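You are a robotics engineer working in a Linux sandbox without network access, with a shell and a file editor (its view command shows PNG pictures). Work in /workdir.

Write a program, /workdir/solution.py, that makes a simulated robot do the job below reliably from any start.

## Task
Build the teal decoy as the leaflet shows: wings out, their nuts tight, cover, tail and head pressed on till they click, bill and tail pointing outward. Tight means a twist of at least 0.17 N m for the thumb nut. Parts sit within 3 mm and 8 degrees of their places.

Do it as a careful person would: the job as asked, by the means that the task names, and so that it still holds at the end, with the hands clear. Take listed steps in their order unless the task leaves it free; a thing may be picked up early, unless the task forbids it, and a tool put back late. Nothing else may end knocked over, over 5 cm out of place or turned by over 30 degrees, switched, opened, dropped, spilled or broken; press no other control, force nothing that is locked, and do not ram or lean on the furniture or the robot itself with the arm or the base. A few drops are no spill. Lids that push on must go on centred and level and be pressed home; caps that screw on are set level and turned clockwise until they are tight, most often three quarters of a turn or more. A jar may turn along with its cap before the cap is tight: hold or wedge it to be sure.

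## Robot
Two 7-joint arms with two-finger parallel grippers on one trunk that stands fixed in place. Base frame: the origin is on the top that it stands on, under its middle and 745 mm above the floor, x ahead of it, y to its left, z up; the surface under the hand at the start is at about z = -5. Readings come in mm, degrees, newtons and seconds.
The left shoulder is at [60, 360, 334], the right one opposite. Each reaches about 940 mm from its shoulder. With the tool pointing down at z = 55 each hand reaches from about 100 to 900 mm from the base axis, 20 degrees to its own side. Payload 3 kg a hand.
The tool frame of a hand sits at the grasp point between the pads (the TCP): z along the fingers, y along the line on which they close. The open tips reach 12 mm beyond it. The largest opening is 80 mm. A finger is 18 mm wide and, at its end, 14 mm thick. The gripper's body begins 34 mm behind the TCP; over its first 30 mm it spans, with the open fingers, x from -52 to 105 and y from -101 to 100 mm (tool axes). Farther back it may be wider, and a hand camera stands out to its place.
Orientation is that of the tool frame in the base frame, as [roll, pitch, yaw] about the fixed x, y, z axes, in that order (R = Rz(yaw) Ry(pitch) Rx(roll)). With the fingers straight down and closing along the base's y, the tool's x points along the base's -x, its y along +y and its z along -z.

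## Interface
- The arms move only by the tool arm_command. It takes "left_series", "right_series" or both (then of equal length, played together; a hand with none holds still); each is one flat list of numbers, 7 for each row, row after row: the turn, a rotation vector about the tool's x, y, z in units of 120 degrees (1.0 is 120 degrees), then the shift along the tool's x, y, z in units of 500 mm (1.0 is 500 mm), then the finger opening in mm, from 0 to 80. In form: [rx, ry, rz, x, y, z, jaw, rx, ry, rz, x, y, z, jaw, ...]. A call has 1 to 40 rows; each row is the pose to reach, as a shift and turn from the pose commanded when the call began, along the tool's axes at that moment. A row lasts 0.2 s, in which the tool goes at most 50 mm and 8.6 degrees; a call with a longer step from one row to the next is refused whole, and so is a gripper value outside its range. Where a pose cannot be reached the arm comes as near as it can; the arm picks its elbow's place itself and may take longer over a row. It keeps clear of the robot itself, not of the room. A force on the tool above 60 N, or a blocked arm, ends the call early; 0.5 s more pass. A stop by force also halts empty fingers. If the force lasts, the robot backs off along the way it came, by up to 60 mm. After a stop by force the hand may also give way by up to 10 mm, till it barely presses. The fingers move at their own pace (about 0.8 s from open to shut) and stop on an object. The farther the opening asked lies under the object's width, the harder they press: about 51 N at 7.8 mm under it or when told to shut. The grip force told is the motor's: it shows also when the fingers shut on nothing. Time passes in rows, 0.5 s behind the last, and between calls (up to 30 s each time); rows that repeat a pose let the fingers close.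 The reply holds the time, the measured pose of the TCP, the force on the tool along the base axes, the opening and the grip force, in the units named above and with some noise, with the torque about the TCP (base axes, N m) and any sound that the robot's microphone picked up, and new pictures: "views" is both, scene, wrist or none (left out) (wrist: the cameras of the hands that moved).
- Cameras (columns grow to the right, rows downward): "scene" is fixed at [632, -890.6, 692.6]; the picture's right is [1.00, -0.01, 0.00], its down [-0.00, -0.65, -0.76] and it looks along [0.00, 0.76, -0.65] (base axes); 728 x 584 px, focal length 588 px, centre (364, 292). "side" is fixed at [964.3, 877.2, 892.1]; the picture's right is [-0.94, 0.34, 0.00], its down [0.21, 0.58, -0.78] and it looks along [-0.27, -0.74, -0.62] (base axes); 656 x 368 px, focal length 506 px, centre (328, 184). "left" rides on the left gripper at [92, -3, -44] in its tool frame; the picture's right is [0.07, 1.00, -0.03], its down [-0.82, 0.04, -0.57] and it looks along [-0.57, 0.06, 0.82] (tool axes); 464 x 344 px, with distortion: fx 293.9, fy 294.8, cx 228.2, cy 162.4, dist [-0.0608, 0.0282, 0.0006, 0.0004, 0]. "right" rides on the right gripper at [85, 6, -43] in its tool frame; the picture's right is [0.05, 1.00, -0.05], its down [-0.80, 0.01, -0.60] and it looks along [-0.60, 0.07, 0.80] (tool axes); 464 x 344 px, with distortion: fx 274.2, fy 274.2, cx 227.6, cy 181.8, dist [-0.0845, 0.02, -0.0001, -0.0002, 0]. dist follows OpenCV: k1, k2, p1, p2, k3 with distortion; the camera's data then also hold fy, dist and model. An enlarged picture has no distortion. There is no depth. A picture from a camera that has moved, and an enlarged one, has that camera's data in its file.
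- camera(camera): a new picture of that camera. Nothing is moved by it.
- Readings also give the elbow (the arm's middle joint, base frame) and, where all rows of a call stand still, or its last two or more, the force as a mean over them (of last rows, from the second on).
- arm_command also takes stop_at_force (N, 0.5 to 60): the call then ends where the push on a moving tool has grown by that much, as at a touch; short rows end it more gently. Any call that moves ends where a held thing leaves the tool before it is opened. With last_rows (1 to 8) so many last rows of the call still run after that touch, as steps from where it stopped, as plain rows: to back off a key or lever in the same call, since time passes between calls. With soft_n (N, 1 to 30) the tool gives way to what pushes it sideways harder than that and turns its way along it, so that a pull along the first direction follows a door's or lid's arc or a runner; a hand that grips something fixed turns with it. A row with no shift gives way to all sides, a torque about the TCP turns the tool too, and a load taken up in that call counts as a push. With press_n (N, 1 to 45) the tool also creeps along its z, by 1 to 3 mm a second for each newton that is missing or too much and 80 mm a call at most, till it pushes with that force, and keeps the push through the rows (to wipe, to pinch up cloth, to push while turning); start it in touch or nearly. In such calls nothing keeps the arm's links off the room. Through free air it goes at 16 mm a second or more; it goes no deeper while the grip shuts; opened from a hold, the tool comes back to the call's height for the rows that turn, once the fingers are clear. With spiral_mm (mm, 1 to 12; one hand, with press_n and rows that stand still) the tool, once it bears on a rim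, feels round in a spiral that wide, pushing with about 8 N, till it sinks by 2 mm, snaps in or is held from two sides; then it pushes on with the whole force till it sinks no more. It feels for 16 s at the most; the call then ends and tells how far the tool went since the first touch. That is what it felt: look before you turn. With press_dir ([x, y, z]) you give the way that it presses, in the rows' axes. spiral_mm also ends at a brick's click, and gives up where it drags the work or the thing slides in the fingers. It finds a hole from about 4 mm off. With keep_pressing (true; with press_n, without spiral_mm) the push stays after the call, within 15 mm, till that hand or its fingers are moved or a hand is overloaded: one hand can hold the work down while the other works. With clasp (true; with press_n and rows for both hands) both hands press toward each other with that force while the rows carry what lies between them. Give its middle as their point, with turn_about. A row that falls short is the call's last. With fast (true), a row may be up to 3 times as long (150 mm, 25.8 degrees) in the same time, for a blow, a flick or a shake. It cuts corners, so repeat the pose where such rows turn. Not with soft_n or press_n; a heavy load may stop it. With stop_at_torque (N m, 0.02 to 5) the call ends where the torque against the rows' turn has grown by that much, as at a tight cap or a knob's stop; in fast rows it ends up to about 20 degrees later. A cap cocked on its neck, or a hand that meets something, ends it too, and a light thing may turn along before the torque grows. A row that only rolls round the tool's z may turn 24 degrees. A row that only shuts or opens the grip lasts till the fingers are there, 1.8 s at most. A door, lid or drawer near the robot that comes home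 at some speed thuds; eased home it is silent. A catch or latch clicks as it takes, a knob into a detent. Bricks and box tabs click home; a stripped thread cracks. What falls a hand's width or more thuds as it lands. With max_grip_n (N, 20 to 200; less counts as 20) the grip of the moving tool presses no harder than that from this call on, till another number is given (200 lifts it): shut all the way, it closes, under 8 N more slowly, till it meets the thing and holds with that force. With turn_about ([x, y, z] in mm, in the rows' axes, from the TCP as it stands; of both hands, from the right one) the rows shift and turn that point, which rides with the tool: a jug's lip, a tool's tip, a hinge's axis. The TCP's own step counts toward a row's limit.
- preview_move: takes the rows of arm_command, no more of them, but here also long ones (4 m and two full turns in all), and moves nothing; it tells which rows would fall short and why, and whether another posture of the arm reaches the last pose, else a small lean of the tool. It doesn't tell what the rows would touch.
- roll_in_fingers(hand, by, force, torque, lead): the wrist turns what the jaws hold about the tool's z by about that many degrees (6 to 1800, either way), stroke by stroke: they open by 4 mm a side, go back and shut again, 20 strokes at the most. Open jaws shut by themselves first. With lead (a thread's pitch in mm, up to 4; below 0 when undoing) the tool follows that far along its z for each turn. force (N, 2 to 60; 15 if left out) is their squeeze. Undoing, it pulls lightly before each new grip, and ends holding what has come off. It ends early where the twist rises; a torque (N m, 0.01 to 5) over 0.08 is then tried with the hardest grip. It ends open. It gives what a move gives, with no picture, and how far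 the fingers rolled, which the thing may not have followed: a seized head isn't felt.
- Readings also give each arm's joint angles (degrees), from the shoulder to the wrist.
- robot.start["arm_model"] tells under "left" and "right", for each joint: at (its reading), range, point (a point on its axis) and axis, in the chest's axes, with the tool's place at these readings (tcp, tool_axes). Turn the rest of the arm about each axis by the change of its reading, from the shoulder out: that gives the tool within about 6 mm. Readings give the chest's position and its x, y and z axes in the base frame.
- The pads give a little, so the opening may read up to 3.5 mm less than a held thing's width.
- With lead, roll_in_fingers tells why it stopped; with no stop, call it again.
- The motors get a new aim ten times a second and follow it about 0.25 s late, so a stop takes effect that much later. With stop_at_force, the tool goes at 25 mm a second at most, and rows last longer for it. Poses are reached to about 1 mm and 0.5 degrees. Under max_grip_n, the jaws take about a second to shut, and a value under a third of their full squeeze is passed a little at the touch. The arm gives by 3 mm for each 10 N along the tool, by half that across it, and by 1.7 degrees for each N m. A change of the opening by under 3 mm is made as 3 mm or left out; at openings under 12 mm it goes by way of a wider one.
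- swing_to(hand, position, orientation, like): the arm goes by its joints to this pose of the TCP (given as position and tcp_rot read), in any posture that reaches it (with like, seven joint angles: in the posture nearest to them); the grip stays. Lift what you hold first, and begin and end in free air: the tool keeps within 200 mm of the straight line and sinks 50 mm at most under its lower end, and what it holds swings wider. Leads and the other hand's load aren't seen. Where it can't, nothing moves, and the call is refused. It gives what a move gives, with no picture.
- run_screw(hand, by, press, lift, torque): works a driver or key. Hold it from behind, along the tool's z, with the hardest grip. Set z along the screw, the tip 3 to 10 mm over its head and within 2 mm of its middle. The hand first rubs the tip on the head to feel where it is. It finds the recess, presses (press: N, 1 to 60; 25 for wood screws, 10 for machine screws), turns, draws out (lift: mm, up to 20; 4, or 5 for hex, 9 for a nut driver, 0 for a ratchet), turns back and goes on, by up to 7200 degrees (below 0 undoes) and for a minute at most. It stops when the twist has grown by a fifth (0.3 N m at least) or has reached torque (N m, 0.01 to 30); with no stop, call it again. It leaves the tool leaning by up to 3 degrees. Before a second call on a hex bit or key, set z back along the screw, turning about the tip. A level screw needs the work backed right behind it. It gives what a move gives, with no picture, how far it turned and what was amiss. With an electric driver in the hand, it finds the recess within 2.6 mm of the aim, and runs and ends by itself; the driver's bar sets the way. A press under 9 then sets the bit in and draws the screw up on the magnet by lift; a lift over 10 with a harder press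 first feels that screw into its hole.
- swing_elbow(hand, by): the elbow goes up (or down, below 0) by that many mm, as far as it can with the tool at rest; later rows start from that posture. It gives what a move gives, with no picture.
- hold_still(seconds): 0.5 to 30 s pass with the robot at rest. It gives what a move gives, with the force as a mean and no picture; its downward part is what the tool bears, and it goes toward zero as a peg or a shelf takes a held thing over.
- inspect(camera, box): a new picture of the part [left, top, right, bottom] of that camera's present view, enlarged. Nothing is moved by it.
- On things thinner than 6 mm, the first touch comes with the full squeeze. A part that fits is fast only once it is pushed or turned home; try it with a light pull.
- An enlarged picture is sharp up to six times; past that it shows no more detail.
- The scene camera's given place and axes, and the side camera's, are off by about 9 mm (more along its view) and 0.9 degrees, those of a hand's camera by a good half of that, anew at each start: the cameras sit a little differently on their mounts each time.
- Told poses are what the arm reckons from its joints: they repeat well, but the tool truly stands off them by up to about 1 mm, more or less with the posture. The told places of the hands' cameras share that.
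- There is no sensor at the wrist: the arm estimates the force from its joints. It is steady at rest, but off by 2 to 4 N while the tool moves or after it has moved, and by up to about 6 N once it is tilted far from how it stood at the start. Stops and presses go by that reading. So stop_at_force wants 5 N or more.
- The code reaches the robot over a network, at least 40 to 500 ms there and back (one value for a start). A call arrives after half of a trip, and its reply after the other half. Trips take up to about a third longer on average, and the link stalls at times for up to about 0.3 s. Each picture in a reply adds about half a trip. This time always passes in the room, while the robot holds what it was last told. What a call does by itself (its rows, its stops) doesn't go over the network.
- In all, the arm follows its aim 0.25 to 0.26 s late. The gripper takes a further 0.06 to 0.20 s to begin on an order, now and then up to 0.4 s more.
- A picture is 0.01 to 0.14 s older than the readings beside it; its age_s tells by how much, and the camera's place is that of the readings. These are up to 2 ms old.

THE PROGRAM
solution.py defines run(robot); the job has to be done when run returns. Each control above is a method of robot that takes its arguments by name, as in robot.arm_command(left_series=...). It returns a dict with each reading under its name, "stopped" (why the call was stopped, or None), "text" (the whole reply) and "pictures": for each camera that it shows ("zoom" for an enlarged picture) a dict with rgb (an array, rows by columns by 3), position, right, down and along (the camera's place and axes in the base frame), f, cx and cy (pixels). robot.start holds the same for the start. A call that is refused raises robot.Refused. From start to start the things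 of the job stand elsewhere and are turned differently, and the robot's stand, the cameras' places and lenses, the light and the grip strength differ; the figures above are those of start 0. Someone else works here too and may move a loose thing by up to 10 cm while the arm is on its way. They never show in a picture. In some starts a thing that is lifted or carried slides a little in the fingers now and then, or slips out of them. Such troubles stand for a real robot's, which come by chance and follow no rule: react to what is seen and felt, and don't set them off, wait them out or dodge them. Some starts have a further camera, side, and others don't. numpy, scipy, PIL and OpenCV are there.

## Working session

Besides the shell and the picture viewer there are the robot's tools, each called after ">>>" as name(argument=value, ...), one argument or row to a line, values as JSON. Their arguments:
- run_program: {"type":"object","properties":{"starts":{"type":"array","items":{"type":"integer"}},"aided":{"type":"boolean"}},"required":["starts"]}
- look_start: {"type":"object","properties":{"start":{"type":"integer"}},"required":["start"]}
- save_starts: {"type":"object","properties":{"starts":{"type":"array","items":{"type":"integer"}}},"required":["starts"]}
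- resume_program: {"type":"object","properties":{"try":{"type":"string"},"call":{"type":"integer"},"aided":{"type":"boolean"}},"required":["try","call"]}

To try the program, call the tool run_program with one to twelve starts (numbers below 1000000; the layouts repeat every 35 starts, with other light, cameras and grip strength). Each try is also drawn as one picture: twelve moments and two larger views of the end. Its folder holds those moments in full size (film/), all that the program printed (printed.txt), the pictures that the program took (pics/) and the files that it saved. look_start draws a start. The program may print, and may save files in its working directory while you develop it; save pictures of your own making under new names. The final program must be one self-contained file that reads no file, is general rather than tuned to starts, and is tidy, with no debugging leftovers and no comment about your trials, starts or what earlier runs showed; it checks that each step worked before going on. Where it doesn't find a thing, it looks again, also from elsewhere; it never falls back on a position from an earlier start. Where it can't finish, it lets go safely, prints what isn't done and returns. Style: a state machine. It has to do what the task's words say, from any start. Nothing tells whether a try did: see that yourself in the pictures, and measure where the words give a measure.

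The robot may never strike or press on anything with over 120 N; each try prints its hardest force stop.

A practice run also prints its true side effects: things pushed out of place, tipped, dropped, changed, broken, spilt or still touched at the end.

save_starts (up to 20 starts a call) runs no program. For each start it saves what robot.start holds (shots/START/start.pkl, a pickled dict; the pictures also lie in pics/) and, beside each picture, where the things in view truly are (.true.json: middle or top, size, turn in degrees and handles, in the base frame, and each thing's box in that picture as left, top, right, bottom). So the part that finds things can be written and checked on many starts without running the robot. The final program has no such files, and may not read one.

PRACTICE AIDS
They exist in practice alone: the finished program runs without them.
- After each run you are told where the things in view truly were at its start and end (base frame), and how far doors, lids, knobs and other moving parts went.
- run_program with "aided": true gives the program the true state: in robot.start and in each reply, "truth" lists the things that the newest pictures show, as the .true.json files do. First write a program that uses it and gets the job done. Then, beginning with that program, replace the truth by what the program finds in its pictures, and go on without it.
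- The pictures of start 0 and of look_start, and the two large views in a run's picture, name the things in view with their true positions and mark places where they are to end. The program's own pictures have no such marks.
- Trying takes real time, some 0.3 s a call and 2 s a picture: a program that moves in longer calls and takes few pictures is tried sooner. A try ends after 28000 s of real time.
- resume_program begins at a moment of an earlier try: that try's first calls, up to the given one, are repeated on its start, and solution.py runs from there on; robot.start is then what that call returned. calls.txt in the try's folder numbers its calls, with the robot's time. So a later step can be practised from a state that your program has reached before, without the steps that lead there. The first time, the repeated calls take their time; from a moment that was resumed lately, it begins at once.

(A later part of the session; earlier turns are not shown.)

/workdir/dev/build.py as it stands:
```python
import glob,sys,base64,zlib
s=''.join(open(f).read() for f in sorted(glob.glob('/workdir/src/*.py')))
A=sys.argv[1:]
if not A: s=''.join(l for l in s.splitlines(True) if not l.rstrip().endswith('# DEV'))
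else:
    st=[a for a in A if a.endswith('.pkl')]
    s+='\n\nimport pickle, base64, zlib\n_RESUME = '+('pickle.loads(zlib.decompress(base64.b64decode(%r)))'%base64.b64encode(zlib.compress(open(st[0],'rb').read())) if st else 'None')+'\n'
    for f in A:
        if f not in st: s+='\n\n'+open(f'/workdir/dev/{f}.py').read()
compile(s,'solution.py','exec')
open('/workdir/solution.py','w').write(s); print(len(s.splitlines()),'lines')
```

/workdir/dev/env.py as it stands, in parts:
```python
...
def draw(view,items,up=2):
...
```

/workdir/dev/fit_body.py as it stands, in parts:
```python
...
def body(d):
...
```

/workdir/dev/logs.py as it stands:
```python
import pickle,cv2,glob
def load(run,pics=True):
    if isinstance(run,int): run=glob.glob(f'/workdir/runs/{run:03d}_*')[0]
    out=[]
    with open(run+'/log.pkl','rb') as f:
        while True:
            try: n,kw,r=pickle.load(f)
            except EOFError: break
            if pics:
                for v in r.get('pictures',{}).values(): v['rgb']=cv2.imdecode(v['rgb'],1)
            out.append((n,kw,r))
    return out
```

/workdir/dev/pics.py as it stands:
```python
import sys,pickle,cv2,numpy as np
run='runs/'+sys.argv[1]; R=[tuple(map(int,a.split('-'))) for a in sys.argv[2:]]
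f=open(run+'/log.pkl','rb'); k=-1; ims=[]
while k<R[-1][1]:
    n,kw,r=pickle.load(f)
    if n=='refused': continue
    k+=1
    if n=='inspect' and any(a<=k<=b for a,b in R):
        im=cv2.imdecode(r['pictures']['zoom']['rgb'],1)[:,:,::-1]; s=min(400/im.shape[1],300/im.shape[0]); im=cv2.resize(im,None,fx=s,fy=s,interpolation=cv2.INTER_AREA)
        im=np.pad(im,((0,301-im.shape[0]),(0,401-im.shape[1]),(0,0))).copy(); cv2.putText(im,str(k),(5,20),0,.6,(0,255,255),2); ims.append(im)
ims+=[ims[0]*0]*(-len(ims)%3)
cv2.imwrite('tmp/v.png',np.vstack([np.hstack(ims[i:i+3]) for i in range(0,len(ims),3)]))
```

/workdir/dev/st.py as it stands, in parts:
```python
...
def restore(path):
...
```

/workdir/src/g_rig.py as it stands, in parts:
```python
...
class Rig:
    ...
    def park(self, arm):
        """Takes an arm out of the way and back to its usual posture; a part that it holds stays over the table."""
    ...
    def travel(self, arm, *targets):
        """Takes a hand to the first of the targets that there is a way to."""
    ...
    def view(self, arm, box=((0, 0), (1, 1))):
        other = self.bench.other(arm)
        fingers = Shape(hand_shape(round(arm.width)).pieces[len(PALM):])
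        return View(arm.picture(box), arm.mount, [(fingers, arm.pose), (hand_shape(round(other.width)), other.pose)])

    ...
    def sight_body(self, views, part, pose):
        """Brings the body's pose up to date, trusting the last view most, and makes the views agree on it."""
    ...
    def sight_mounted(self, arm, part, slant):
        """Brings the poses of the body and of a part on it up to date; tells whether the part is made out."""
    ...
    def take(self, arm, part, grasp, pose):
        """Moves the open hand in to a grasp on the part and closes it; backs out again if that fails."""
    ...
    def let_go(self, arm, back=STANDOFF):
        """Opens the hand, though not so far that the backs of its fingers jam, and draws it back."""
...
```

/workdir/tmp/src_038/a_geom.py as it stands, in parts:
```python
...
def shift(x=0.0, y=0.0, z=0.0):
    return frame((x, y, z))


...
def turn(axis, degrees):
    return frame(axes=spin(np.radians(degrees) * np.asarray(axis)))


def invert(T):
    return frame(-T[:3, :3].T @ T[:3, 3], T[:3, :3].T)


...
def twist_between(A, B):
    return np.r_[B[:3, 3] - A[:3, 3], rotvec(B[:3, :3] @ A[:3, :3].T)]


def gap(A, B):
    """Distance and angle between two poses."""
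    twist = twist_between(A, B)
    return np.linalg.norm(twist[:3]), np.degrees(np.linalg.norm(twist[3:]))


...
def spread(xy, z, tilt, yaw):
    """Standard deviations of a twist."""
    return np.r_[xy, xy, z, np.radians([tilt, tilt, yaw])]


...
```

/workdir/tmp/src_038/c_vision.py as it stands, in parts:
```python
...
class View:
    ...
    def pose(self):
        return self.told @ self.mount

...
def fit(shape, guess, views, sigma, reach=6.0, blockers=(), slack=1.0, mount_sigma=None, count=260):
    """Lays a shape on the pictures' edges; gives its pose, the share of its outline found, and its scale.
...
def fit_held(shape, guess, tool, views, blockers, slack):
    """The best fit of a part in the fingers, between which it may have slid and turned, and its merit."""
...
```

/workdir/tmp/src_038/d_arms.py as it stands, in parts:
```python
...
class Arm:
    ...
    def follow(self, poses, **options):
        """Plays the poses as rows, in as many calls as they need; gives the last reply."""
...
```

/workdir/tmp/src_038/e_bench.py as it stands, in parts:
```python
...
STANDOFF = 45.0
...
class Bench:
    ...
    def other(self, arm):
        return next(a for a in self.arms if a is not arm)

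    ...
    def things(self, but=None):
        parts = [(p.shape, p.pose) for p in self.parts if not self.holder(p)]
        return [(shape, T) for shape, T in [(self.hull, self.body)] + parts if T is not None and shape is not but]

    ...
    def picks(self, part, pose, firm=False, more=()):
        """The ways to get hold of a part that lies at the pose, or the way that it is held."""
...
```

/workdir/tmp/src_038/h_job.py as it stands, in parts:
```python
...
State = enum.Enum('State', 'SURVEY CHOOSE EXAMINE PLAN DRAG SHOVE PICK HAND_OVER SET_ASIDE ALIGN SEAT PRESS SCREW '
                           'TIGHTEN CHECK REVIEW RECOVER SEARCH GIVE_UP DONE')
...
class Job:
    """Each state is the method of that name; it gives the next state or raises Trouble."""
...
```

>>> run_program(
  starts=[238,239,240,241,242,243,244,245],
)

```text
start 238: the program ran to its end; ended at 2293 s after 828 calls; force stops 0; side effects: none; picture: runs/038_start238/film.png
truly, at the start (base frame, mm): teal decoy body middle [513.0, -6.0, 43.0], turned -19.0 degrees; decoy battery pack middle [732.0, 249.0, 36.0], turned 15.0 degrees; wing motor middle [651.0, 169.0, 30.0], turned 28.0 degrees; remote receiver middle [715.0, 224.0, 25.0], turned 21.0 degrees; decoy wing middle [554.0, -404.0, 10.0], turned -171.0 degrees; decoy wing middle [551.0, -212.0, 15.0], turned -96.0 degrees; back cover middle [637.0, 256.0, 20.0], turned 97.0 degrees; thumb nut middle [667.0, -210.0, 15.0], turned -142.0 degrees; thumb nut middle [698.0, -374.0, 15.0], turned 154.0 degrees; decoy tail middle [524.0, 343.0, 23.0], turned -159.0 degrees; decoy head middle [517.0, 182.0, 23.0], turned -144.0 degrees; orange parts board middle [612.0, 264.0, 3.0], turned 79.0 degrees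; wing board middle [576.0, -286.0, 5.0], turned 95.0 degrees
truly, at the end (base frame, mm): teal decoy body middle [592.0, -42.0, 43.0], turned -21.0 degrees; decoy battery pack middle [568.0, -34.0, 47.0], turned -20.0 degrees; wing motor middle [600.0, -45.0, 53.0], turned 159.0 degrees; remote receiver middle [626.0, -55.0, 58.0], turned -21.0 degrees; decoy wing middle [632.0, 61.0, 71.0], turned -21.0 degrees; decoy wing middle [554.0, -146.0, 71.0], turned -20.0 degrees; back cover middle [593.0, -43.0, 69.0], turned 159.0 degrees; thumb nut middle [600.0, -1.0, 85.0], turned 120.0 degrees; thumb nut middle [571.0, -79.0, 85.0], turned 27.0 degrees; decoy tail middle [692.0, -80.0, 72.0], turned -21.0 degrees; decoy head middle [499.0, -8.0, 88.0], turned -20.0 degrees; orange t-shirt middle [564.0, 663.0, 24.0], its own corners (two of the hem, then the upper outer ends) [[605.0, 534.0, -2.0], [583.0, 761.0, -2.0], [471.0, 660.0, 0.0], [518.0, 587.0, -2.0]], the middle of its top edge [487.0, 690.0, 9.0], 18% lying open; wing board middle [576.0, -286.0, 5.0], turned 95.0 degrees; orange parts board middle [612.0, 264.0, 3.0], turned 79.0 degrees
truly, parts that move: brown card box inner wall turns from 90 (shut) to 0 (open) degrees: -0 at the start, -0 to -0 on the way, -0 at the end
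troubles 6 | The decoy is built. | real 2586 cpu 514 MB 491

start 239: the program ran to its end; ended at 1614 s after 469 calls; force stops 0; side effects: none; picture: runs/038_start239/film.png
truly, at the start (base frame, mm): teal decoy body middle [488.0, -17.0, 38.0], turned -173.0 degrees; decoy battery pack middle [743.0, 212.0, 18.0], turned -115.0 degrees; wing motor middle [666.0, 231.0, 25.0], turned -130.0 degrees; remote receiver middle [656.0, 332.0, 20.0], turned 159.0 degrees; decoy wing middle [501.0, -309.0, 10.0], turned -85.0 degrees; decoy wing middle [566.0, -173.0, 6.0], turned -170.0 degrees; back cover middle [601.0, 299.0, 15.0], turned 115.0 degrees; thumb nut middle [624.0, -250.0, 10.0], turned -8.0 degrees; thumb nut middle [678.0, -299.0, 10.0], turned -153.0 degrees; decoy tail middle [495.0, 387.0, 18.0], turned 2.0 degrees; decoy head middle [529.0, 193.0, 9.0], turned 157.0 degrees; orange parts board middle [592.0, 318.0, -3.0], turned 84.0 degrees; wing board middle [564.0, -237.0, 0.0], turned 88.0 degrees
truly, at the end (base frame, mm): teal decoy body middle [486.0, -16.0, 38.0], turned -174.0 degrees; decoy battery pack middle [512.0, -14.0, 42.0], turned -174.0 degrees; wing motor middle [478.0, -17.0, 48.0], turned -173.0 degrees; remote receiver middle [451.0, -21.0, 53.0], turned 6.0 degrees; decoy wing middle [498.0, -127.0, 67.0], turned -174.0 degrees; decoy wing middle [474.0, 94.0, 67.0], turned -174.0 degrees; back cover middle [485.0, -17.0, 64.0], turned 7.0 degrees; thumb nut middle [498.0, -57.0, 80.0], turned -179.0 degrees; thumb nut middle [489.0, 26.0, 80.0], turned 60.0 degrees; decoy tail middle [380.0, -29.0, 67.0], turned -173.0 degrees; decoy head middle [585.0, -5.0, 83.0], turned -173.0 degrees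; orange t-shirt middle [592.0, 691.0, 19.0], its own corners (two of the hem, then the upper outer ends) [[628.0, 560.0, -7.0], [616.0, 788.0, -8.0], [500.0, 692.0, -5.0], [543.0, 617.0, -8.0]], the middle of its top edge [517.0, 721.0, 4.0], 18% lying open; orange parts board middle [592.0, 318.0, -3.0], turned 84.0 degrees; wing board middle [564.0, -237.0, 0.0], turned 88.0 degrees
troubles 0 | The decoy is built. | real 1570 cpu 72 MB 378

start 240: the program ran to its end; ended at 1474 s after 415 calls; force stops 0; side effects: none; picture: runs/038_start240/film.png
truly, at the start (base frame, mm): teal decoy body middle [687.0, -40.0, 46.0], turned -87.0 degrees; decoy battery pack middle [634.0, 213.0, 39.0], turned 39.0 degrees; wing motor middle [696.0, 303.0, 33.0], turned -104.0 degrees; remote receiver middle [692.0, 377.0, 29.0], turned -67.0 degrees; decoy wing middle [510.0, -381.0, 19.0], turned 105.0 degrees; decoy wing middle [497.0, -281.0, 19.0], turned 107.0 degrees; back cover middle [613.0, 317.0, 23.0], turned 74.0 degrees; thumb nut middle [643.0, -232.0, 19.0], turned -155.0 degrees; thumb nut middle [626.0, -330.0, 19.0], turned 169.0 degrees; decoy tail middle [518.0, 355.0, 26.0], turned -142.0 degrees; decoy head middle [538.0, 192.0, 21.0], turned -22.0 degrees; orange parts board middle [592.0, 303.0, 6.0], turned 79.0 degrees; wing board middle [537.0, -317.0, 9.0], turned 102.0 degrees; decoy leaflet middle [208.0, -19.0, 132.0], turned 77.0 degrees
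truly, at the end (base frame, mm): teal decoy body middle [685.0, -48.0, 46.0], turned -97.0 degrees; decoy battery pack middle [688.0, -22.0, 51.0], turned 83.0 degrees; wing motor middle [684.0, -56.0, 56.0], turned -97.0 degrees; remote receiver middle [681.0, -84.0, 61.0], turned -97.0 degrees; decoy wing middle [795.0, -62.0, 75.0], turned -97.0 degrees; decoy wing middle [575.0, -32.0, 75.0], turned -99.0 degrees; back cover middle [685.0, -49.0, 72.0], turned 83.0 degrees; thumb nut middle [727.0, -46.0, 88.0], turned 115.0 degrees; thumb nut middle [645.0, -35.0, 88.0], turned 102.0 degrees; decoy tail middle [672.0, -153.0, 75.0], turned -98.0 degrees; decoy head middle [697.0, 51.0, 91.0], turned -97.0 degrees; orange t-shirt middle [551.0, 649.0, 27.0], its own corners (two of the hem, then the upper outer ends) [[595.0, 521.0, 1.0], [568.0, 747.0, 1.0], [458.0, 644.0, 3.0], [507.0, 572.0, 1.0]], the middle of its top edge [473.0, 674.0, 12.0], 18% lying open; wing board middle [537.0, -317.0, 9.0], turned 102.0 degrees; orange parts board middle [592.0, 303.0, 6.0], turned 79.0 degrees
troubles 0 | The decoy is built. | real 1566 cpu 84 MB 383

start 241: the program ran to its end; ended at 2240 s after 667 calls; force stops 0; side effects: none; picture: runs/038_start241/film.png
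truly, at the start (base frame, mm): teal decoy body middle [487.0, -5.0, 44.0], turned -63.0 degrees; decoy battery pack middle [717.0, 241.0, 11.0], turned -56.0 degrees; wing motor middle [641.0, 289.0, 31.0], turned 147.0 degrees; remote receiver middle [603.0, 198.0, 26.0], turned -160.0 degrees; decoy wing middle [578.0, -373.0, 8.0], turned -34.0 degrees; decoy wing middle [604.0, -229.0, 14.0], turned -154.0 degrees; back cover middle [563.0, 272.0, 20.0], turned -46.0 degrees; thumb nut middle [687.0, -301.0, 15.0], turned -1.0 degrees; thumb nut middle [731.0, -374.0, 6.0], turned 2.0 degrees; decoy tail middle [466.0, 337.0, 24.0], turned -144.0 degrees; decoy head middle [464.0, 180.0, 23.0], turned -48.0 degrees; orange parts board middle [564.0, 285.0, 3.0], turned 93.0 degrees; wing board middle [606.0, -278.0, 5.0], turned 77.0 degrees; decoy leaflet middle [199.0, -12.0, 129.0], turned 92.0 degrees
truly, at the end (base frame, mm): teal decoy body middle [478.0, 6.0, 44.0], turned -82.0 degrees; decoy battery pack middle [474.0, 33.0, 49.0], turned -82.0 degrees; wing motor middle [479.0, -2.0, 54.0], turned 98.0 degrees; remote receiver middle [483.0, -30.0, 59.0], turned 98.0 degrees; decoy wing middle [590.0, 22.0, 73.0], turned -82.0 degrees; decoy wing middle [365.0, -7.0, 73.0], turned -84.0 degrees; back cover middle [478.0, 5.0, 71.0], turned -82.0 degrees; thumb nut middle [519.0, 20.0, 87.0], turned 72.0 degrees; thumb nut middle [435.0, 8.0, 87.0], turned -72.0 degrees; decoy tail middle [493.0, -101.0, 74.0], turned -82.0 degrees; decoy head middle [464.0, 107.0, 90.0], turned -82.0 degrees; orange t-shirt middle [510.0, 665.0, 24.0], its own corners (two of the hem, then the upper outer ends) [[562.0, 540.0, -2.0], [522.0, 764.0, -2.0], [418.0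, 655.0, 0.0], [471.0, 586.0, -2.0]], the middle of its top edge [431.0, 686.0, 9.0], 18% lying open; orange parts board middle [564.0, 285.0, 3.0], turned 93.0 degrees; wing board middle [606.0, -278.0, 5.0], turned 77.0 degrees
truly, parts that move: brown card box right side turns from 90 (shut) to 0 (open) degrees: -0 at the start, -0 to -0 on the way, -0 at the end; brown card box right front ear turns from 90 (shut) to 0 (open) degrees: -0 at the start, -0 to -0 on the way, -0 at the end
troubles 4 | The decoy is built. | real 2366 cpu 241 MB 459

start 242: the program ran to its end; ended at 1615 s after 468 calls; force stops 0; side effects: none; picture: runs/038_start242/film.png
truly, at the start (base frame, mm): teal decoy body middle [641.0, 19.0, 41.0], turned -32.0 degrees; decoy battery pack middle [731.0, 292.0, 33.0], turned -149.0 degrees; wing motor middle [697.0, 344.0, 27.0], turned 116.0 degrees; remote receiver middle [699.0, 401.0, 22.0], turned -103.0 degrees; decoy wing middle [535.0, -340.0, 11.0], turned 57.0 degrees; decoy wing middle [580.0, -217.0, 8.0], turned 136.0 degrees; back cover middle [610.0, 321.0, 17.0], turned 99.0 degrees; thumb nut middle [703.0, -337.0, 5.0], turned -104.0 degrees; thumb nut middle [599.0, -309.0, 12.0], turned -144.0 degrees; decoy tail middle [523.0, 344.0, 20.0], turned -175.0 degrees; decoy head middle [614.0, 189.0, 10.0], turned 147.0 degrees; wing board middle [559.0, -272.0, 2.0], turned 81.0 degrees; orange parts board middle [610.0, 319.0, -1.0], turned 96.0 degrees; decoy leaflet middle [210.0, 22.0, 126.0], turned 77.0 degrees
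truly, at the end (base frame, mm): teal decoy body middle [632.0, 20.0, 41.0], turned -41.0 degrees; decoy battery pack middle [612.0, 37.0, 45.0], turned 139.0 degrees; wing motor middle [639.0, 14.0, 51.0], turned 139.0 degrees; remote receiver middle [660.0, -5.0, 56.0], turned -41.0 degrees; decoy wing middle [706.0, 105.0, 70.0], turned -41.0 degrees; decoy wing middle [558.0, -65.0, 70.0], turned -41.0 degrees; back cover middle [633.0, 19.0, 67.0], turned 139.0 degrees; thumb nut middle [598.0, -7.0, 84.0], turned 85.0 degrees; thumb nut middle [654.0, 57.0, 84.0], turned 178.0 degrees; decoy tail middle [713.0, -52.0, 71.0], turned -42.0 degrees; decoy head middle [556.0, 86.0, 87.0], turned -41.0 degrees; orange t-shirt middle [599.0, 698.0, 21.0], its own corners (two of the hem, then the upper outer ends) [[635.0, 568.0, -5.0], [622.0, 795.0, -5.0], [506.0, 699.0, -3.0], [550.0, 624.0, -6.0]], the middle of its top edge [523.0, 729.0, 6.0], 18% lying open; orange parts board middle [610.0, 319.0, -1.0], turned 96.0 degrees; wing board middle [562.0, -274.0, 2.0], turned 81.0 degrees
truly, parts that move: brown card box right front ear turns from 90 (shut) to 0 (open) degrees: -0 at the start, -0 to -0 on the way, -0 at the end; brown card box front wall turns from 90 (shut) to 0 (open) degrees: -0 at the start, -0 to -0 on the way, -0 at the end; brown card box wall top turns from 90 (shut) to 0 (open) degrees: -0 at the start, -0 to -0 on the way, -0 at the end
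troubles 1 | The decoy is built. | real 1657 cpu 107 MB 382

start 243: the program ran to its end; ended at 1650 s after 433 calls; force stops 0; side effects: none; picture: runs/038_start243/film.png
truly, at the start (base frame, mm): teal decoy body middle [544.0, 29.0, 41.0], turned -158.0 degrees; decoy battery pack middle [684.0, 252.0, 34.0], turned -162.0 degrees; wing motor middle [648.0, 403.0, 28.0], turned -31.0 degrees; remote receiver middle [684.0, 425.0, 10.0], turned -178.0 degrees; decoy wing middle [588.0, -310.0, 12.0], turned 165.0 degrees; decoy wing middle [515.0, -170.0, 10.0], turned -85.0 degrees; back cover middle [581.0, 335.0, 17.0], turned 137.0 degrees; thumb nut middle [742.0, -197.0, 12.0], turned -39.0 degrees; thumb nut middle [725.0, -115.0, 12.0], turned -120.0 degrees; decoy tail middle [469.0, 355.0, 21.0], turned -51.0 degrees; decoy head middle [501.0, 236.0, 37.0], turned -164.0 degrees; orange parts board middle [562.0, 315.0, -1.0], turned 102.0 degrees; wing board middle [616.0, -228.0, 2.0], turned 102.0 degrees; orange t-shirt middle [483.0, 686.0, 20.0], its own corners (two of the hem, then the upper outer ends) [[540.0, 564.0, -6.0], [490.0, 786.0, -6.0], [391.0, 672.0, -3.0], [447.0, 605.0, -6.0]], the middle of its top edge [403.0, 703.0, 6.0], 18% lying open
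truly, at the end (base frame, mm): teal decoy body middle [546.0, 25.0, 41.0], turned -161.0 degrees; decoy battery pack middle [572.0, 34.0, 45.0], turned 19.0 degrees; wing motor middle [538.0, 23.0, 51.0], turned -161.0 degrees; remote receiver middle [511.0, 13.0, 56.0], turned 19.0 degrees; decoy wing middle [581.0, -83.0, 70.0], turned -163.0 degrees; decoy wing middle [510.0, 134.0, 70.0], turned -162.0 degrees; back cover middle [545.0, 25.0, 68.0], turned 19.0 degrees; thumb nut middle [539.0, 69.0, 84.0], turned 122.0 degrees; thumb nut middle [567.0, -13.0, 84.0], turned -15.0 degrees; decoy tail middle [442.0, -10.0, 71.0], turned -161.0 degrees; decoy head middle [643.0, 59.0, 88.0], turned -161.0 degrees; orange t-shirt middle [483.0, 686.0, 20.0], its own corners (two of the hem, then the upper outer ends) [[540.0, 564.0, -6.0], [490.0, 786.0, -6.0], [391.0, 672.0, -3.0], [447.0, 605.0, -6.0]], the middle of its top edge [403.0, 703.0, 6.0], 18% lying open; orange parts board middle [562.0, 315.0, -1.0], turned 102.0 degrees
troubles 0 | The decoy is built. | real 1658 cpu 81 MB 382

start 244: the program ran to its end; ended at 1861 s after 512 calls; force stops 0; side effects: none; picture: runs/038_start244/film.png
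truly, at the start (base frame, mm): teal decoy body middle [580.0, 52.0, 39.0], turned -161.0 degrees; decoy battery pack middle [556.0, 440.0, 31.0], turned -14.0 degrees; wing motor middle [604.0, 341.0, 25.0], turned 137.0 degrees; remote receiver middle [646.0, 382.0, 20.0], turned -47.0 degrees; decoy wing middle [546.0, -294.0, 8.0], turned 125.0 degrees; decoy wing middle [464.0, -187.0, 8.0], turned -68.0 degrees; back cover middle [523.0, 377.0, 14.0], turned -37.0 degrees; thumb nut middle [627.0, -177.0, 9.0], turned 135.0 degrees; thumb nut middle [654.0, -232.0, 9.0], turned -25.0 degrees; decoy tail middle [444.0, 465.0, 18.0], turned -38.0 degrees; decoy head middle [418.0, 371.0, 21.0], turned -4.0 degrees; orange parts board middle [525.0, 414.0, -4.0], turned 83.0 degrees; wing board middle [545.0, -197.0, -1.0], turned 107.0 degrees
truly, at the end (base frame, mm): teal decoy body middle [580.0, 48.0, 39.0], turned -161.0 degrees; decoy battery pack middle [606.0, 57.0, 43.0], turned 19.0 degrees; wing motor middle [572.0, 45.0, 49.0], turned 19.0 degrees; remote receiver middle [544.0, 36.0, 54.0], turned -161.0 degrees; decoy wing middle [616.0, -61.0, 68.0], turned -162.0 degrees; decoy wing middle [544.0, 158.0, 68.0], turned -162.0 degrees; back cover middle [579.0, 48.0, 66.0], turned -161.0 degrees; thumb nut middle [573.0, 92.0, 82.0], turned 78.0 degrees; thumb nut middle [601.0, 10.0, 82.0], turned -157.0 degrees; decoy tail middle [475.0, 12.0, 69.0], turned -161.0 degrees; decoy head middle [678.0, 82.0, 86.0], turned -161.0 degrees; orange parts board middle [525.0, 414.0, -4.0], turned 83.0 degrees; orange t-shirt middle [427.0, 777.0, 18.0], its own corners (two of the hem, then the upper outer ends) [[487.0, 655.0, -8.0], [433.0, 876.0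, -8.0], [336.0, 761.0, -6.0], [393.0, 695.0, -9.0]], the middle of its top edge [347.0, 792.0, 3.0], 18% lying open
truly, parts that move: brown card box right side turns from 90 (shut) to 0 (open) degrees: -0 at the start, -0 to -0 on the way, -0 at the end
troubles 2 | The decoy is built. | real 2014 cpu 152 MB 386

start 245: the program ran to its end; ended at 1464 s after 449 calls; force stops 0; side effects: none; picture: runs/038_start245/film.png
truly, at the start (base frame, mm): teal decoy body middle [534.0, -32.0, 42.0], turned -107.0 degrees; decoy battery pack middle [652.0, 145.0, 35.0], turned 8.0 degrees; wing motor middle [687.0, 183.0, 29.0], turned 40.0 degrees; remote receiver middle [634.0, 295.0, 24.0], turned -137.0 degrees; decoy wing middle [492.0, -465.0, 8.0], turned 156.0 degrees; decoy wing middle [491.0, -335.0, 14.0], turned -69.0 degrees; back cover middle [573.0, 244.0, 19.0], turned -152.0 degrees; thumb nut middle [598.0, -338.0, 14.0], turned 29.0 degrees; thumb nut middle [663.0, -445.0, 2.0], turned 87.0 degrees; decoy tail middle [481.0, 269.0, 22.0], turned -172.0 degrees; decoy head middle [465.0, 182.0, 25.0], turned 153.0 degrees; orange parts board middle [568.0, 232.0, 1.0], turned 80.0 degrees; wing board middle [512.0, -372.0, 4.0], turned 86.0 degrees
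truly, at the end (base frame, mm): teal decoy body middle [525.0, -45.0, 42.0], turned -111.0 degrees; decoy battery pack middle [534.0, -20.0, 47.0], turned -110.0 degrees; wing motor middle [522.0, -53.0, 53.0], turned 69.0 degrees; remote receiver middle [512.0, -79.0, 57.0], turned -111.0 degrees; decoy wing middle [630.0, -85.0, 71.0], turned -112.0 degrees; decoy wing middle [420.0, -4.0, 71.0], turned -111.0 degrees; back cover middle [525.0, -46.0, 69.0], turned 69.0 degrees; thumb nut middle [488.0, -23.0, 85.0], turned -155.0 degrees; thumb nut middle [567.0, -53.0, 85.0], turned -35.0 degrees; decoy tail middle [484.0, -144.0, 72.0], turned -119.0 degrees; decoy head middle [465.0, 182.0, 25.0], turned 153.0 degrees; orange t-shirt middle [523.0, 599.0, 23.0], its own corners (two of the hem, then the upper outer ends) [[568.0, 471.0, -3.0], [541.0, 697.0, -4.0], [431.0, 594.0, -1.0], [480.0, 522.0, -4.0]], the middle of its top edge [446.0, 624.0, 8.0], 18% lying open; wing board middle [512.0, -372.0, 4.0], turned 86.0 degrees; orange parts board middle [568.0, 232.0, 1.0], turned 80.0 degrees
truly, parts that move: brown card box front wall turns from 90 (shut) to 0 (open) degrees: -0 at the start, -0 to -0 on the way, -0 at the end; brown card box wall top turns from 90 (shut) to 0 (open) degrees: -0 at the start, -0 to -0 on the way, -0 at the end
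troubles 0 | Not done: tail, head | real 1574 cpu 72 MB 380
```

```bash
cd /workdir && python3 dev/sum.py 038 | cut -c1-200 | sed "s/'45.0', //g"; sed -n '/EXAMINE tail/,$p' runs/038_start245/out.txt | grep -v "   found\|stopped in row" | cut -c1-200 | grep -v "   press" | head -60
```

```text
== 038_start238
  cal 0.61 found 0.15 exam 0.68 last 0.63 body 0.46 held 0.59 check 0.60 | handovers 2 asides 0 shoves 1 doubtful 0 presses 1 screws 2
   PICK head  #459 t=1543 -> the right arm finds no way
   PICK head  #505 t=1628 -> the right arm finds no way
   HAND_OVER head  #562 t=1754 -> the head slipped out of the right hand
   CHOOSE head  #607 t=1837 -> the head is not found
   CHOOSE head  #648 t=1922 -> the head is not found
   CHOOSE head  #709 t=2017 -> the head is not found
   tighten  right nut  #322 t=972 wedged True rose ['29.0', '15.0'] body turned -0.2
   tighten  left nut  #392 t=1326 wedged True rose ['28.0', '10.0'] body turned 0.9
== 038_start239
  cal 0.65 found 0.52 exam 0.73 last 0.70 body 0.50 held 0.62 check 0.60 | handovers 1 asides 2 shoves 0 doubtful 0 presses 1 screws 2
   tighten  right nut  #303 t=955 wedged True rose ['11.0', '10.0'] body turned 0.1
   tighten  left nut  #363 t=1284 wedged True rose ['29.0', '9.0'] body turned -0.8
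== 038_start240
  cal 0.66 found 0.47 exam 0.64 last 0.68 body 0.48 held 0.61 check 0.59 | handovers 1 asides 0 shoves 0 doubtful 0 presses 0 screws 2
   tighten  right nut  #242 t=771 wedged True rose ['29.0', '24.0'] body turned 0.3
   tighten  left nut  #310 t=1158 wedged True rose ['29.0', '11.0'] body turned -3.3
== 038_start241
  cal 0.67 found 0.33 exam 0.13 last 0.67 body 0.10 held 0.63 check 0.55 | handovers 2 asides 1 shoves 0 doubtful 4 presses 1 screws 2
   EXAMINE motor  #119 t=333 -> the motor is not where it was
   CHECK right nut  #382 t=1272 -> the body is not where it was
   EXAMINE left nut  #400 t=1337 -> the left nut is not where it was
   EXAMINE left nut  #451 t=1453 -> the left nut is not where it was
   tighten  right nut  #351 t=1118 wedged True rose ['2.0', '37.0'] body turned 1.3
   tighten  left nut  #552 t=1867 wedged True rose ['10.0', '24.0'] body turned -2.5
== 038_start242
  cal 0.67 found 0.40 exam 0.69 last 0.66 body 0.11 held 0.62 check 0.61 | handovers 1 asides 2 shoves 0 doubtful 0 presses 1 screws 2
   CHECK right nut  #267 t=849 -> the body is not where it was
   tighten  right nut  #286 t=910 wedged True rose ['26.0', '2.0'] body turned 0.2
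   tighten  left nut  #344 t=1221 wedged True rose ['2.0', '16.0'] body turned 0.5
== 038_start243
  cal 0.68 found 0.45 exam 0.65 last 0.65 body 0.47 held 0.58 check 0.62 | handovers 0 asides 2 shoves 0 doubtful 0 presses 0 screws 2
   tighten  right nut  #278 t=965 wedged True rose ['29.0', '10.0'] body turned -0.8
   tighten  left nut  #334 t=1299 wedged True rose ['29.0', '10.0'] body turned 0.6
== 038_start244
  cal 0.70 found 0.50 exam 0.74 last 0.70 body 0.52 held 0.64 check 0.59 | handovers 1 asides 1 shoves 0 doubtful 0 presses 1 screws 2
   SEAT battery  #83 t=244 -> the battery does not go into its place
   RECOVER battery  #92 t=278 -> the battery slipped out of the left hand
   tighten  right nut  #331 t=1114 wedged True rose ['11.0', '2.0'] body turned 0.1
   tighten  left nut  #406 t=1512 wedged True rose ['29.0', '10.0'] body turned 0.2
== 038_start245
  cal 0.70 found 0.47 exam 0.76 last 0.73 body 0.52 held 0.57 check 0.64 | handovers 0 asides 0 shoves 0 doubtful 0 presses 5 screws 2
   tighten  right nut  #266 t=828 wedged True rose ['28.0', '10.0'] body turned 0.1
   tighten  left nut  #321 t=1147 wedged True rose ['29.0', '2.0'] body turned 1.1
EXAMINE tail  #344 t=1246
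   examined 0.76 [481.26 269.48  22.24] 0.2
PLAN tail  #348 t=1255
   plan False [('left', 0.9, 6.2, 0), ('left', 1.0, 3.8, 0)]
PICK tail  #348 t=1255
   last look 0.74 [ 0.05 -0.33 -0.13  0.01  0.02 -0.07]
   took 29.1 30.1 [-0.3 -0.1  2.5] [0.47 0.37]
   lifted [ 0.   1.7 -2.3]
ALIGN tail  #354 t=1270
   body merit 0.61 [ 0.    0.32  0.25 -0.    0.01  0.08]
   body merit 0.59 [ 0.14 -0.2   0.22 -0.    0.    0.09]
   held merit - 0.57 [-0.3   0.58  0.49  0.18  0.36  0.21]
SEAT tail  #359 t=1283
   short 1.2 [-1.1  3.4  2.3] [ 0.19 -0.57  1.25]
      [367 arm_command] heard: snap
CHECK tail  #369 t=1298
   body merit 0.62 [-0.22  0.66 -0.01 -0.02 -0.   -0.05]
   body merit 0.63 [-0.37 -0.57  0.08 -0.   -0.01 -0.14]
   check 0.73 [ 0.01  0.05  0.12  0.1  -0.33 -8.39]
PRESS tail  #374 t=1314
   top at -0.1
CHECK tail  #389 t=1343
   body merit 0.61 [-0.7  -0.76 -0.38  0.    0.   -0.38]
   body merit 0.65 [-0.04  0.03  0.4   0.02  0.01 -0.1 ]
   check 0.71 [ 0.07 -0.02  0.05 -0.08 -0.18 -8.44]
PRESS tail  #393 t=1354
   top at -0.3
CHECK tail  #407 t=1377
   body merit 0.61 [-2.68 -3.66 -0.14  0.   -0.01 -2.05]
   body merit 0.64 [ 0.14 -0.38 -0.02  0.01  0.    0.  ]
   check 0.70 [ 0.15  0.09  0.22 -0.02 -0.3  -8.46]
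PRESS tail  #411 t=1386
   top at -0.0
CHECK tail  #424 t=1408
   body merit 0.62 [-3.14 -1.72 -0.03 -0.   -0.01 -0.74]
   body merit 0.66 [-0.22  0.21  0.1   0.01  0.    0.06]
   check 0.70 [ 0.2   0.08  0.25 -0.03 -0.29 -8.42]
PRESS tail  #430 t=1425
   top at -0.1
CHECK tail  #443 t=1447
   body merit 0.61 [-1.96 -3.62 -0.06  0.   -0.01 -0.84]
   body merit 0.64 [-0.04  0.02  0.05 -0.01  0.01 -0.03]
   check 0.71 [ 0.17  0.05  0.19 -0.01 -0.32 -8.41]
GIVE_UP tail  #447 t=1456
Not done: tail, head
```

```bash
cd /workdir && cat > dev/t51.py <<'EOF'
import sys,numpy as np
from logs import load
L=[l for l in load('runs/'+sys.argv[1],False) if l[0]!='refused']
h=sys.argv[4]; off=int(sys.argv[5]) if len(sys.argv)>5 else 0
for k in range(int(sys.argv[2])-off,int(sys.argv[3])-off):
    n,kw,r=L[k]
    if n in('inspect','camera'): continue
    print(k+off,r[h+'_position'],r[h+'_tcp_rot'],r[h+'_width'],r[h+'_finger_force'],r[h+'_ft_force'],r[h+'_wrist_torque'],r.get('heard'))
EOF
python3 dev/t51.py 038_start245 359 370 left; python3 dev/pics.py 038_start245 357-374; grep -h -A4 "^CHECK \(tail\|head\)" runs/0[23]*/out.txt | grep "check" | awk '{print $NF}' | tr -d ']' | awk 'NF{printf "%d\n", ($1<0?-$1:$1)}' | sort -n | uniq -c
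```

```text
359 [510.7, -115.6, 109.8] [180.0, -0.2, 73.4] 28.9 62.5 [0.1, -0.6, 2.6] [0.09, 0.13, 0.05] None
360 [510.7, -116.5, 75.2] [-180.0, 0.1, 73.9] 28.9 63.1 [-1.1, 3.4, 2.3] [-0.36, 0.0, -0.04] None
361 [510.6, -116.0, 75.2] [-180.0, 0.2, 73.9] 28.9 62.8 [-1.3, 2.1, 5.6] [-0.25, 0.0, 0.01] None
362 [510.7, -116.0, 75.1] [179.9, 0.2, 73.9] 28.9 63.0 [-1.8, 2.5, 9.2] [-0.2, 0.02, -0.01] None
363 [510.8, -116.1, 75.1] [179.9, 0.3, 73.9] 28.9 62.9 [-0.5, 2.3, 14.1] [-0.14, 0.08, -0.01] None
364 [511.1, -116.2, 75.0] [179.9, 0.3, 73.9] 28.9 63.2 [-2.8, 3.0, 18.1] [-0.12, 0.1, -0.01] None
365 [511.1, -116.2, 75.0] [179.8, 0.3, 73.9] 28.9 63.2 [-1.5, 2.6, 21.4] [-0.07, 0.15, 0.0] None
366 [511.0, -116.1, 74.9] [179.7, 0.4, 73.9] 28.9 63.2 [-1.4, 2.0, 24.4] [-0.09, 0.13, 0.0] None
367 [510.5, -115.9, 73.8] [179.8, 0.3, 73.9] 28.9 62.8 [-2.1, 1.6, 27.7] [-0.05, 0.13, 0.03] snap
368 [510.2, -115.6, 73.8] [179.9, 0.3, 73.9] 35.9 0.1 [-0.9, 1.1, 1.9] [-0.12, -0.09, -0.02] None
369 [507.8, -112.4, 103.8] [-179.9, -0.1, 73.9] 35.9 0.0 [0.4, 0.7, 1.7] [0.02, 0.16, 0.1] None
    143 0
      1 1
      1 2
      1 4
      1 6
      5 8
```

View /workdir/tmp/v.png

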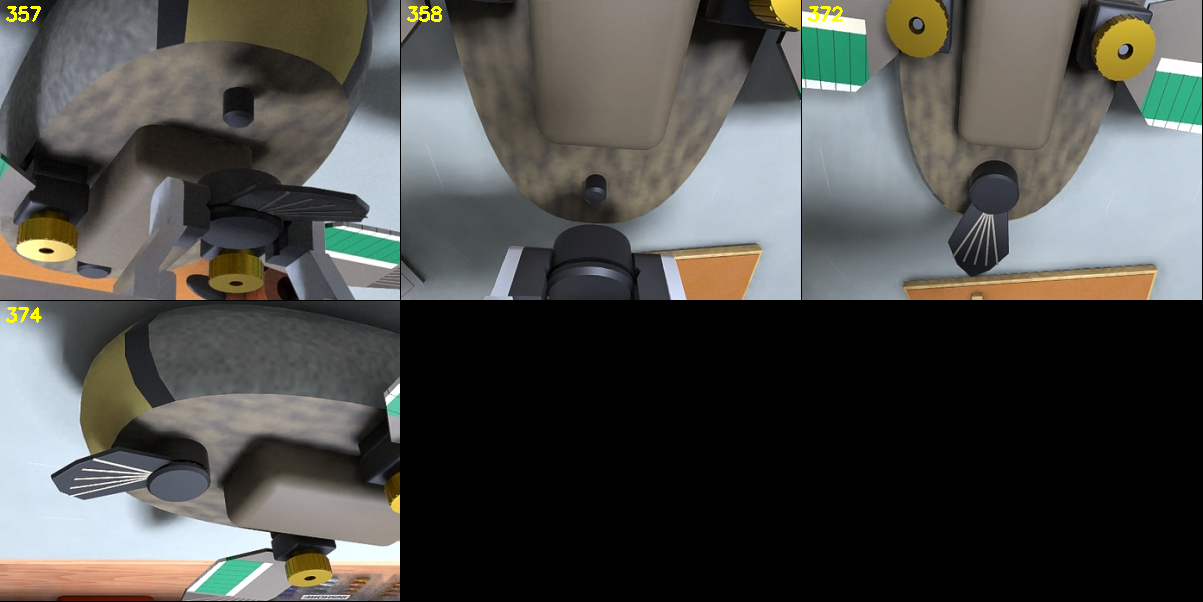

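```bash
cd /workdir && grep -n "def fit(" -A42 src/c_vision.py; grep -n "def fit_held" -A22 src/c_vision.py; cat > dev/t57.py <<'EOF'
from st import *
run='runs/038_start245'
job,b,L=restore(run+'/state_344.pkl'); rig=job.rig
L=[l for l in load(run,False) if l[0]!='refused']
import pickle
f=open(run+'/log.pkl','rb'); P={}; k=0
while k<=358:
    n,kw,r=pickle.load(f)
    if n=='refused': continue
    if k in(357,358): p=r['pictures']['zoom']; p['rgb']=cv2.imdecode(p['rgb'],1); P[kw['camera']]=p
    if k==356: b.arms[0].readings.update(r)
    k+=1
for a in b.arms: a.picture=lambda box=None,a=a:P[a.name]
arm=b.arms[0]; part=b.parts[8]
g=min((g for g in part.grasps if g.firm),key=lambda g:sum(gap(shift(z=part.depth+28)@b.body@part.goals[0]@g.pose,arm.pose)))
arm.part,arm.grasp=part,g; guess=arm.pose@invert(g.pose)
views=[rig.view(b.arms[1]),rig.view(arm)]; rig.sight_body(views,part,guess); ims=[]
for a in (-16,-12,-8,-4,0,4,8):
    T,m,_=fit(part.shape,guess@turn(Z,a),views,spread(1,1,1,1),4,b.things()); print(a,'%.2f'%m,twist_between(guess,T)*[1,1,1,57,57,57])
    if a in(-8,0): ims.append(draw(views[0],[(part.shape,T)],1.4))
print(fit_held(part.shape,guess,arm.pose,views,b.things(),.3)[1])
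cv2.imwrite('tmp/v.png',np.hstack(ims))
EOF
python3 dev/t57.py
```

```text
138:def fit(shape, guess, views, sigma, reach=6.0, blockers=(), slack=1.0, mount_sigma=None, count=260):
139-    """Lays a shape on the pictures' edges; gives its pose, the share of its outline found, and its scale.
140-
141-    Each picture may be off by the arm's error (times slack).  With mount_sigma the cameras' mounts are
142-    corrected in place and the shape's scale is found too.
143-    """
144-    centre = frame(shape.middle)
145-    start = guess @ centre
146-    T, scale, sized = start, 1.0, shape
147-    mounts = list({id(v.mount): v.mount for v in views}.values()) if mount_sigma is not None else []
148-    stations = list({tuple(np.round(v.told[:3, 3] / 4)) for v in views})
149-    slack = slack if len(stations) > 1 else 1e-3
150-    reaches = [reach, max(reach / 2, 2.0), 2.0, 1.5] if reach > 2 else [reach, 1.5]
151-    for reach in reaches:
152-        pose = T @ frame(-sized.middle)
153-        matches = [Match(sized, pose, v, reach + slack, blockers, count) for v in views]
154-        matches = [m for m in matches if len(m.points) > 8]
155-        if not matches:
156-            return guess, 0.0, 1.0
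157-        blocks = []
158-        for m in matches:
159-            camera = m.view.pose
160-            of_camera = -m.slope_of(camera[:3, 3])
161-            of_mount = np.c_[of_camera[:, :3] @ camera[:3, :3], of_camera[:, 3:] @ camera[:3, :3]]
162-            station = tuple(np.round(m.view.told[:3, 3] / 4))
163-            blocks.append(np.hstack([m.slope_of(T[:3, 3]), (m.normals * (m.points - T[:3, 3])).sum(1)[:, None]]
164-                                    + [of_mount * (m.view.mount is mount) for mount in mounts]
165-                                    + [of_camera * (station == s) for s in stations]))
166-        sigmas = np.r_[sigma, 0.03 if mounts else 1e-6, np.ravel([mount_sigma] * len(mounts)),
167-                       np.tile(slack * ARM_ERROR, len(stations))]
168-        drift = np.r_[twist_between(start, T), scale - 1, np.ravel([twist_between(np.eye(4), m) for m in mounts]),
169-                      np.zeros(6 * len(stations))]
170-        step = agree(matches, np.vstack(blocks), sigmas, drift, reach, search=reach > 2)
171-        T = nudge(T, step[:6])
172-        for j, mount in enumerate(mounts):
173-            mount[:] = mount @ nudge(np.eye(4), step[7 + 6 * j:13 + 6 * j])
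174-        if mounts:
175-            scale *= 1 + step[6]
176-            sized = shape.scaled(scale)
177-    found = np.concatenate([m.support(J @ step) for m, J in zip(matches, blocks)])
178-    weights = np.sqrt(np.concatenate([m.weights for m in matches]))
179-    return T @ frame(-sized.middle), found @ weights / (weights.sum() + 3), scale
180-
194:def fit_held(shape, guess, tool, views, blockers, slack):
195-    """The best fit of a part in the fingers, between which it may have slid and turned, and its merit."""
196-    T, merit, _ = fit(shape, guess, views, spread(1, 1, 0.7, 0.7), 3, blockers, slack)
197-    pads = tool @ shift(z=7)
198-    slides = np.random.default_rng(0).standard_normal((160, 6)) * [4, 0, 4, 0.08, 0.35, 0.15]
199-    for k, slide in enumerate([np.zeros(6), *slides]):
200-        slid = pads @ nudge(np.eye(4), slide / (1 + k % 2)) @ invert(pads) @ (T if k % 2 else guess)
201-        for sigma, reach in ((spread(4, 4, 6, 5), 10), (spread(2, 2, 3, 3), 3)):
202-            slid, other_merit, _ = fit(shape, slid, views, sigma, reach, blockers, slack)
203-        if other_merit > merit + 0.05:
204-            T, merit = slid, other_merit
205-        if merit > 0.53:
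206-            break
207-    return T, merit
208-
209-
210-def calibrate(shape, guess, views):
211-    """Finds the cameras' mounts (in place) from pictures of a level thing; gives its pose, merit and scale."""
212-    mounts = list({id(v.mount): v.mount for v in views}.values())
213-    mount_sigma = spread(5, 10, 0.6, 0.6)
214-    keys = np.array([[60, 0, 0], [-60, 0, 0], [0, 40, 10], [0, -40, 10]])
215-    sigma = np.r_[spread(20, 20, 0.01, 5), 0.03, np.tile(mount_sigma, len(mounts))]
216-
   body merit 0.61 [ 0.    0.32  0.25 -0.    0.01  0.08]
   body merit 0.59 [ 0.14 -0.2   0.22 -0.    0.    0.09]
-16 0.57 [  0.22  -0.28  -0.33   1.08  -0.4  -15.58]
-12 0.62 [  0.2   -0.28  -0.26   0.72  -0.44 -10.86]
-8 0.64 [ 0.06 -0.3  -0.22  0.65  0.21 -8.42]
-4 0.58 [ 0.19 -0.33 -0.17  0.2  -0.39 -3.27]
0 0.57 [ 0.11 -0.31 -0.12  0.11  0.08 -0.32]
4 0.56 [ 0.06 -0.32 -0.09 -0.03  0.21  3.33]
8 0.53 [ 0.09 -0.2  -0.29  0.88 -0.25  9.21]
0.5642648225711033
```

View /workdir/tmp/v.png

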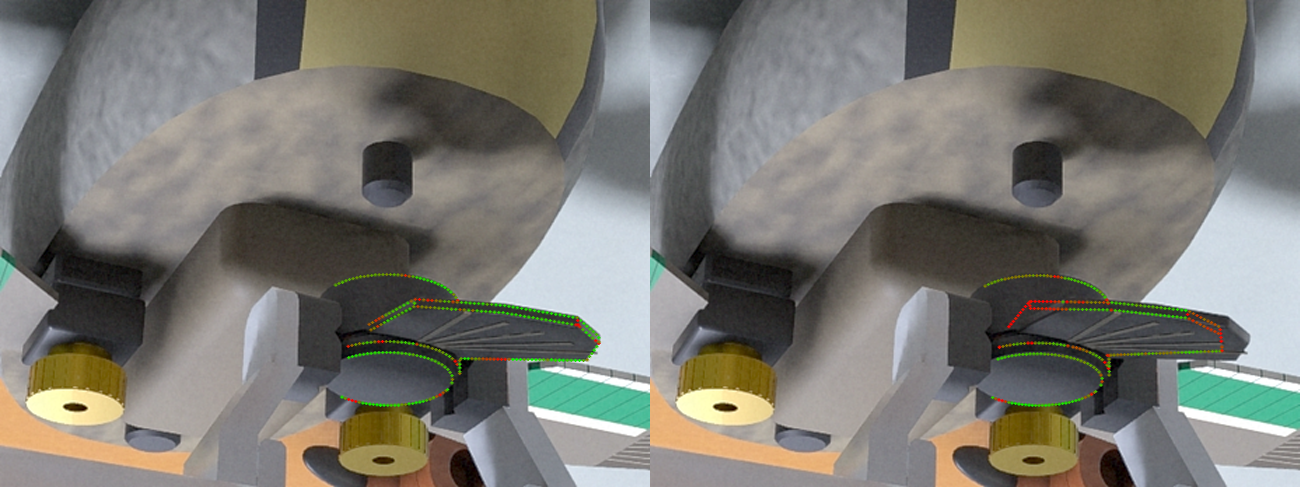

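```bash
cd /workdir && cat > dev/exp_twist.py <<'EOF'
def _choose1(self):
    rig, b = self.rig, self.bench; part = self.part = b.parts[8]; arm = b.arms[0]
    part.pose, part.mounted, part.fast = b.body @ part.goals[0] @ turn(Z, -8), True, True
    rig.sight_mounted(arm, part, 40)
    h = b.picks(part, part.pose, True)[0]; arm = h.arm; rig.park(b.other(arm))
    arm.jaw = h.grasp.width + 10
    rig.travel(arm, h.pose @ h.grasp.pose @ shift(z=-STANDOFF))
    rig.take(arm, part, h.grasp, h.pose); arm.part = None
    for a in (2, 4, 6, 8.4):
        arm.follow([h.pose @ turn(Z, a) @ arm.grasp.pose] * 3); print('twist', a, arm.readings[arm.name + '_wrist_torque'])
    rig.let_go(arm)
    rig.sight_mounted(arm, part, 40)
    return State.DONE
Job.choose = _choose1
EOF
python3 - <<'EOF'
import pickle
R=pickle.load(open('/workdir/runs/038_start245/state_344.pkl','rb')); R['n']=374; pickle.dump(R,open('/workdir/tmp/s374.pkl','wb'))
EOF
python3 dev/build.py logwrap exp_twist tmp/s374.pkl
```

```text
2231 lines
```

>>> resume_program(
  try="038_start245",
  call=374,
)

```text
start 245: the program crashed; ended at 1378 s after 28 calls; force stops 0; side effects: none; picture: runs/039_start245/film.png
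truly, at the start (base frame, mm): teal decoy body middle [534.0, -32.0, 42.0], turned -107.0 degrees; decoy battery pack middle [652.0, 145.0, 35.0], turned 8.0 degrees; wing motor middle [687.0, 183.0, 29.0], turned 40.0 degrees; remote receiver middle [634.0, 295.0, 24.0], turned -137.0 degrees; decoy wing middle [492.0, -465.0, 8.0], turned 156.0 degrees; decoy wing middle [491.0, -335.0, 14.0], turned -69.0 degrees; back cover middle [573.0, 244.0, 19.0], turned -152.0 degrees; thumb nut middle [598.0, -338.0, 14.0], turned 29.0 degrees; thumb nut middle [663.0, -445.0, 2.0], turned 87.0 degrees; decoy tail middle [481.0, 269.0, 22.0], turned -172.0 degrees; decoy head middle [465.0, 182.0, 25.0], turned 153.0 degrees; orange parts board middle [568.0, 232.0, 1.0], turned 80.0 degrees; wing board middle [512.0, -372.0, 4.0], turned 86.0 degrees
truly, at the end (base frame, mm): teal decoy body middle [521.0, -32.0, 42.0], turned -98.0 degrees; decoy battery pack middle [526.0, -6.0, 47.0], turned -98.0 degrees; wing motor middle [520.0, -41.0, 53.0], turned 82.0 degrees; remote receiver middle [516.0, -69.0, 57.0], turned -98.0 degrees; decoy wing middle [633.0, -48.0, 71.0], turned -99.0 degrees; decoy wing middle [410.0, -16.0, 71.0], turned -98.0 degrees; back cover middle [521.0, -33.0, 69.0], turned 82.0 degrees; thumb nut middle [480.0, -19.0, 85.0], turned -143.0 degrees; thumb nut middle [565.0, -30.0, 85.0], turned -22.0 degrees; decoy tail middle [503.0, -138.0, 72.0], turned -106.0 degrees; decoy head middle [465.0, 182.0, 25.0], turned 153.0 degrees; orange t-shirt middle [523.0, 599.0, 23.0], its own corners (two of the hem, then the upper outer ends) [[568.0, 471.0, -3.0], [541.0, 697.0, -4.0], [431.0, 594.0, -1.0], [480.0, 522.0, -4.0]], the middle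 of its top edge [446.0, 624.0, 8.0], 18% lying open; orange parts board middle [568.0, 232.0, 1.0], turned 80.0 degrees
truly, parts that move: brown card box front wall turns from 90 (shut) to 0 (open) degrees: -0 at the start, -0 to -0 on the way, -0 at the end; brown card box wall top turns from 90 (shut) to 0 (open) degrees: -0 at the start, -0 to -0 on the way, -0 at the end
troubles 1 | CHECK tail  #402 t=1378 | real 46 cpu 6 MB 219
Traceback (most recent call last):
  File "solution.py", line 2212, in run
    _run(log)
    ~~~~^^^^^
  File "solution.py", line 2161, in run
    Job(robot).run()
    ~~~~~~~~~~~~~~^^
  File "solution.py", line 1751, in run
    state = getattr(self, state.name.lower())()
  File "solution.py", line 2201, in g
    return f(self)
  File "solution.py", line 2088, in check
    seen = self.rig.sight_mounted(self.arm, part, 40 - 12 * (self.fumbles % 3))
  File "solution.py", line 1639, in sight_mounted
    arm.jaw = 80
    ^^^^^^^
AttributeError: 'NoneType' object has no attribute 'jaw' and no __dict__ for setting new attributes
```

```bash
cd /workdir && cut -c1-160 runs/039_start245/out.txt
```

```text
SURVEY   #376 t=0
   body merit 0.67 [-0.13  0.64  0.34  0.   -0.01 -0.04]
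   body merit 0.69 [ 0.24 -0.1  -0.24 -0.   -0.    0.02]
   check 0.72 [ 0.13  0.19  0.26  0.18 -0.36 -8.28]
   took 29.1 30.1 [-1.3  1.2  3. ] [0.6  0.15]
twist 2 [-0.14, 0.07, -0.24]
twist 4 [-0.15, 0.31, -0.15]
twist 6 [-0.11, 0.23, -0.29]
twist 8.4 [-0.07, 0.2, -0.01]
   body merit 0.10 [ 0.13  0.66  0.11 -0.   -0.    1.07]
   body merit 0.14 [-0.59  0.37 -0.15  0.    0.   -0.79]
Trouble: the body is not where it was
RECOVER tail  #394 t=1352
   body anew [0.33 0.12 0.53 0.21 0.54 0.22 0.54 0.21] [-12.64   2.09   0.22  -0.04   0.06   8.58]
CHECK tail  #402 t=1378
```

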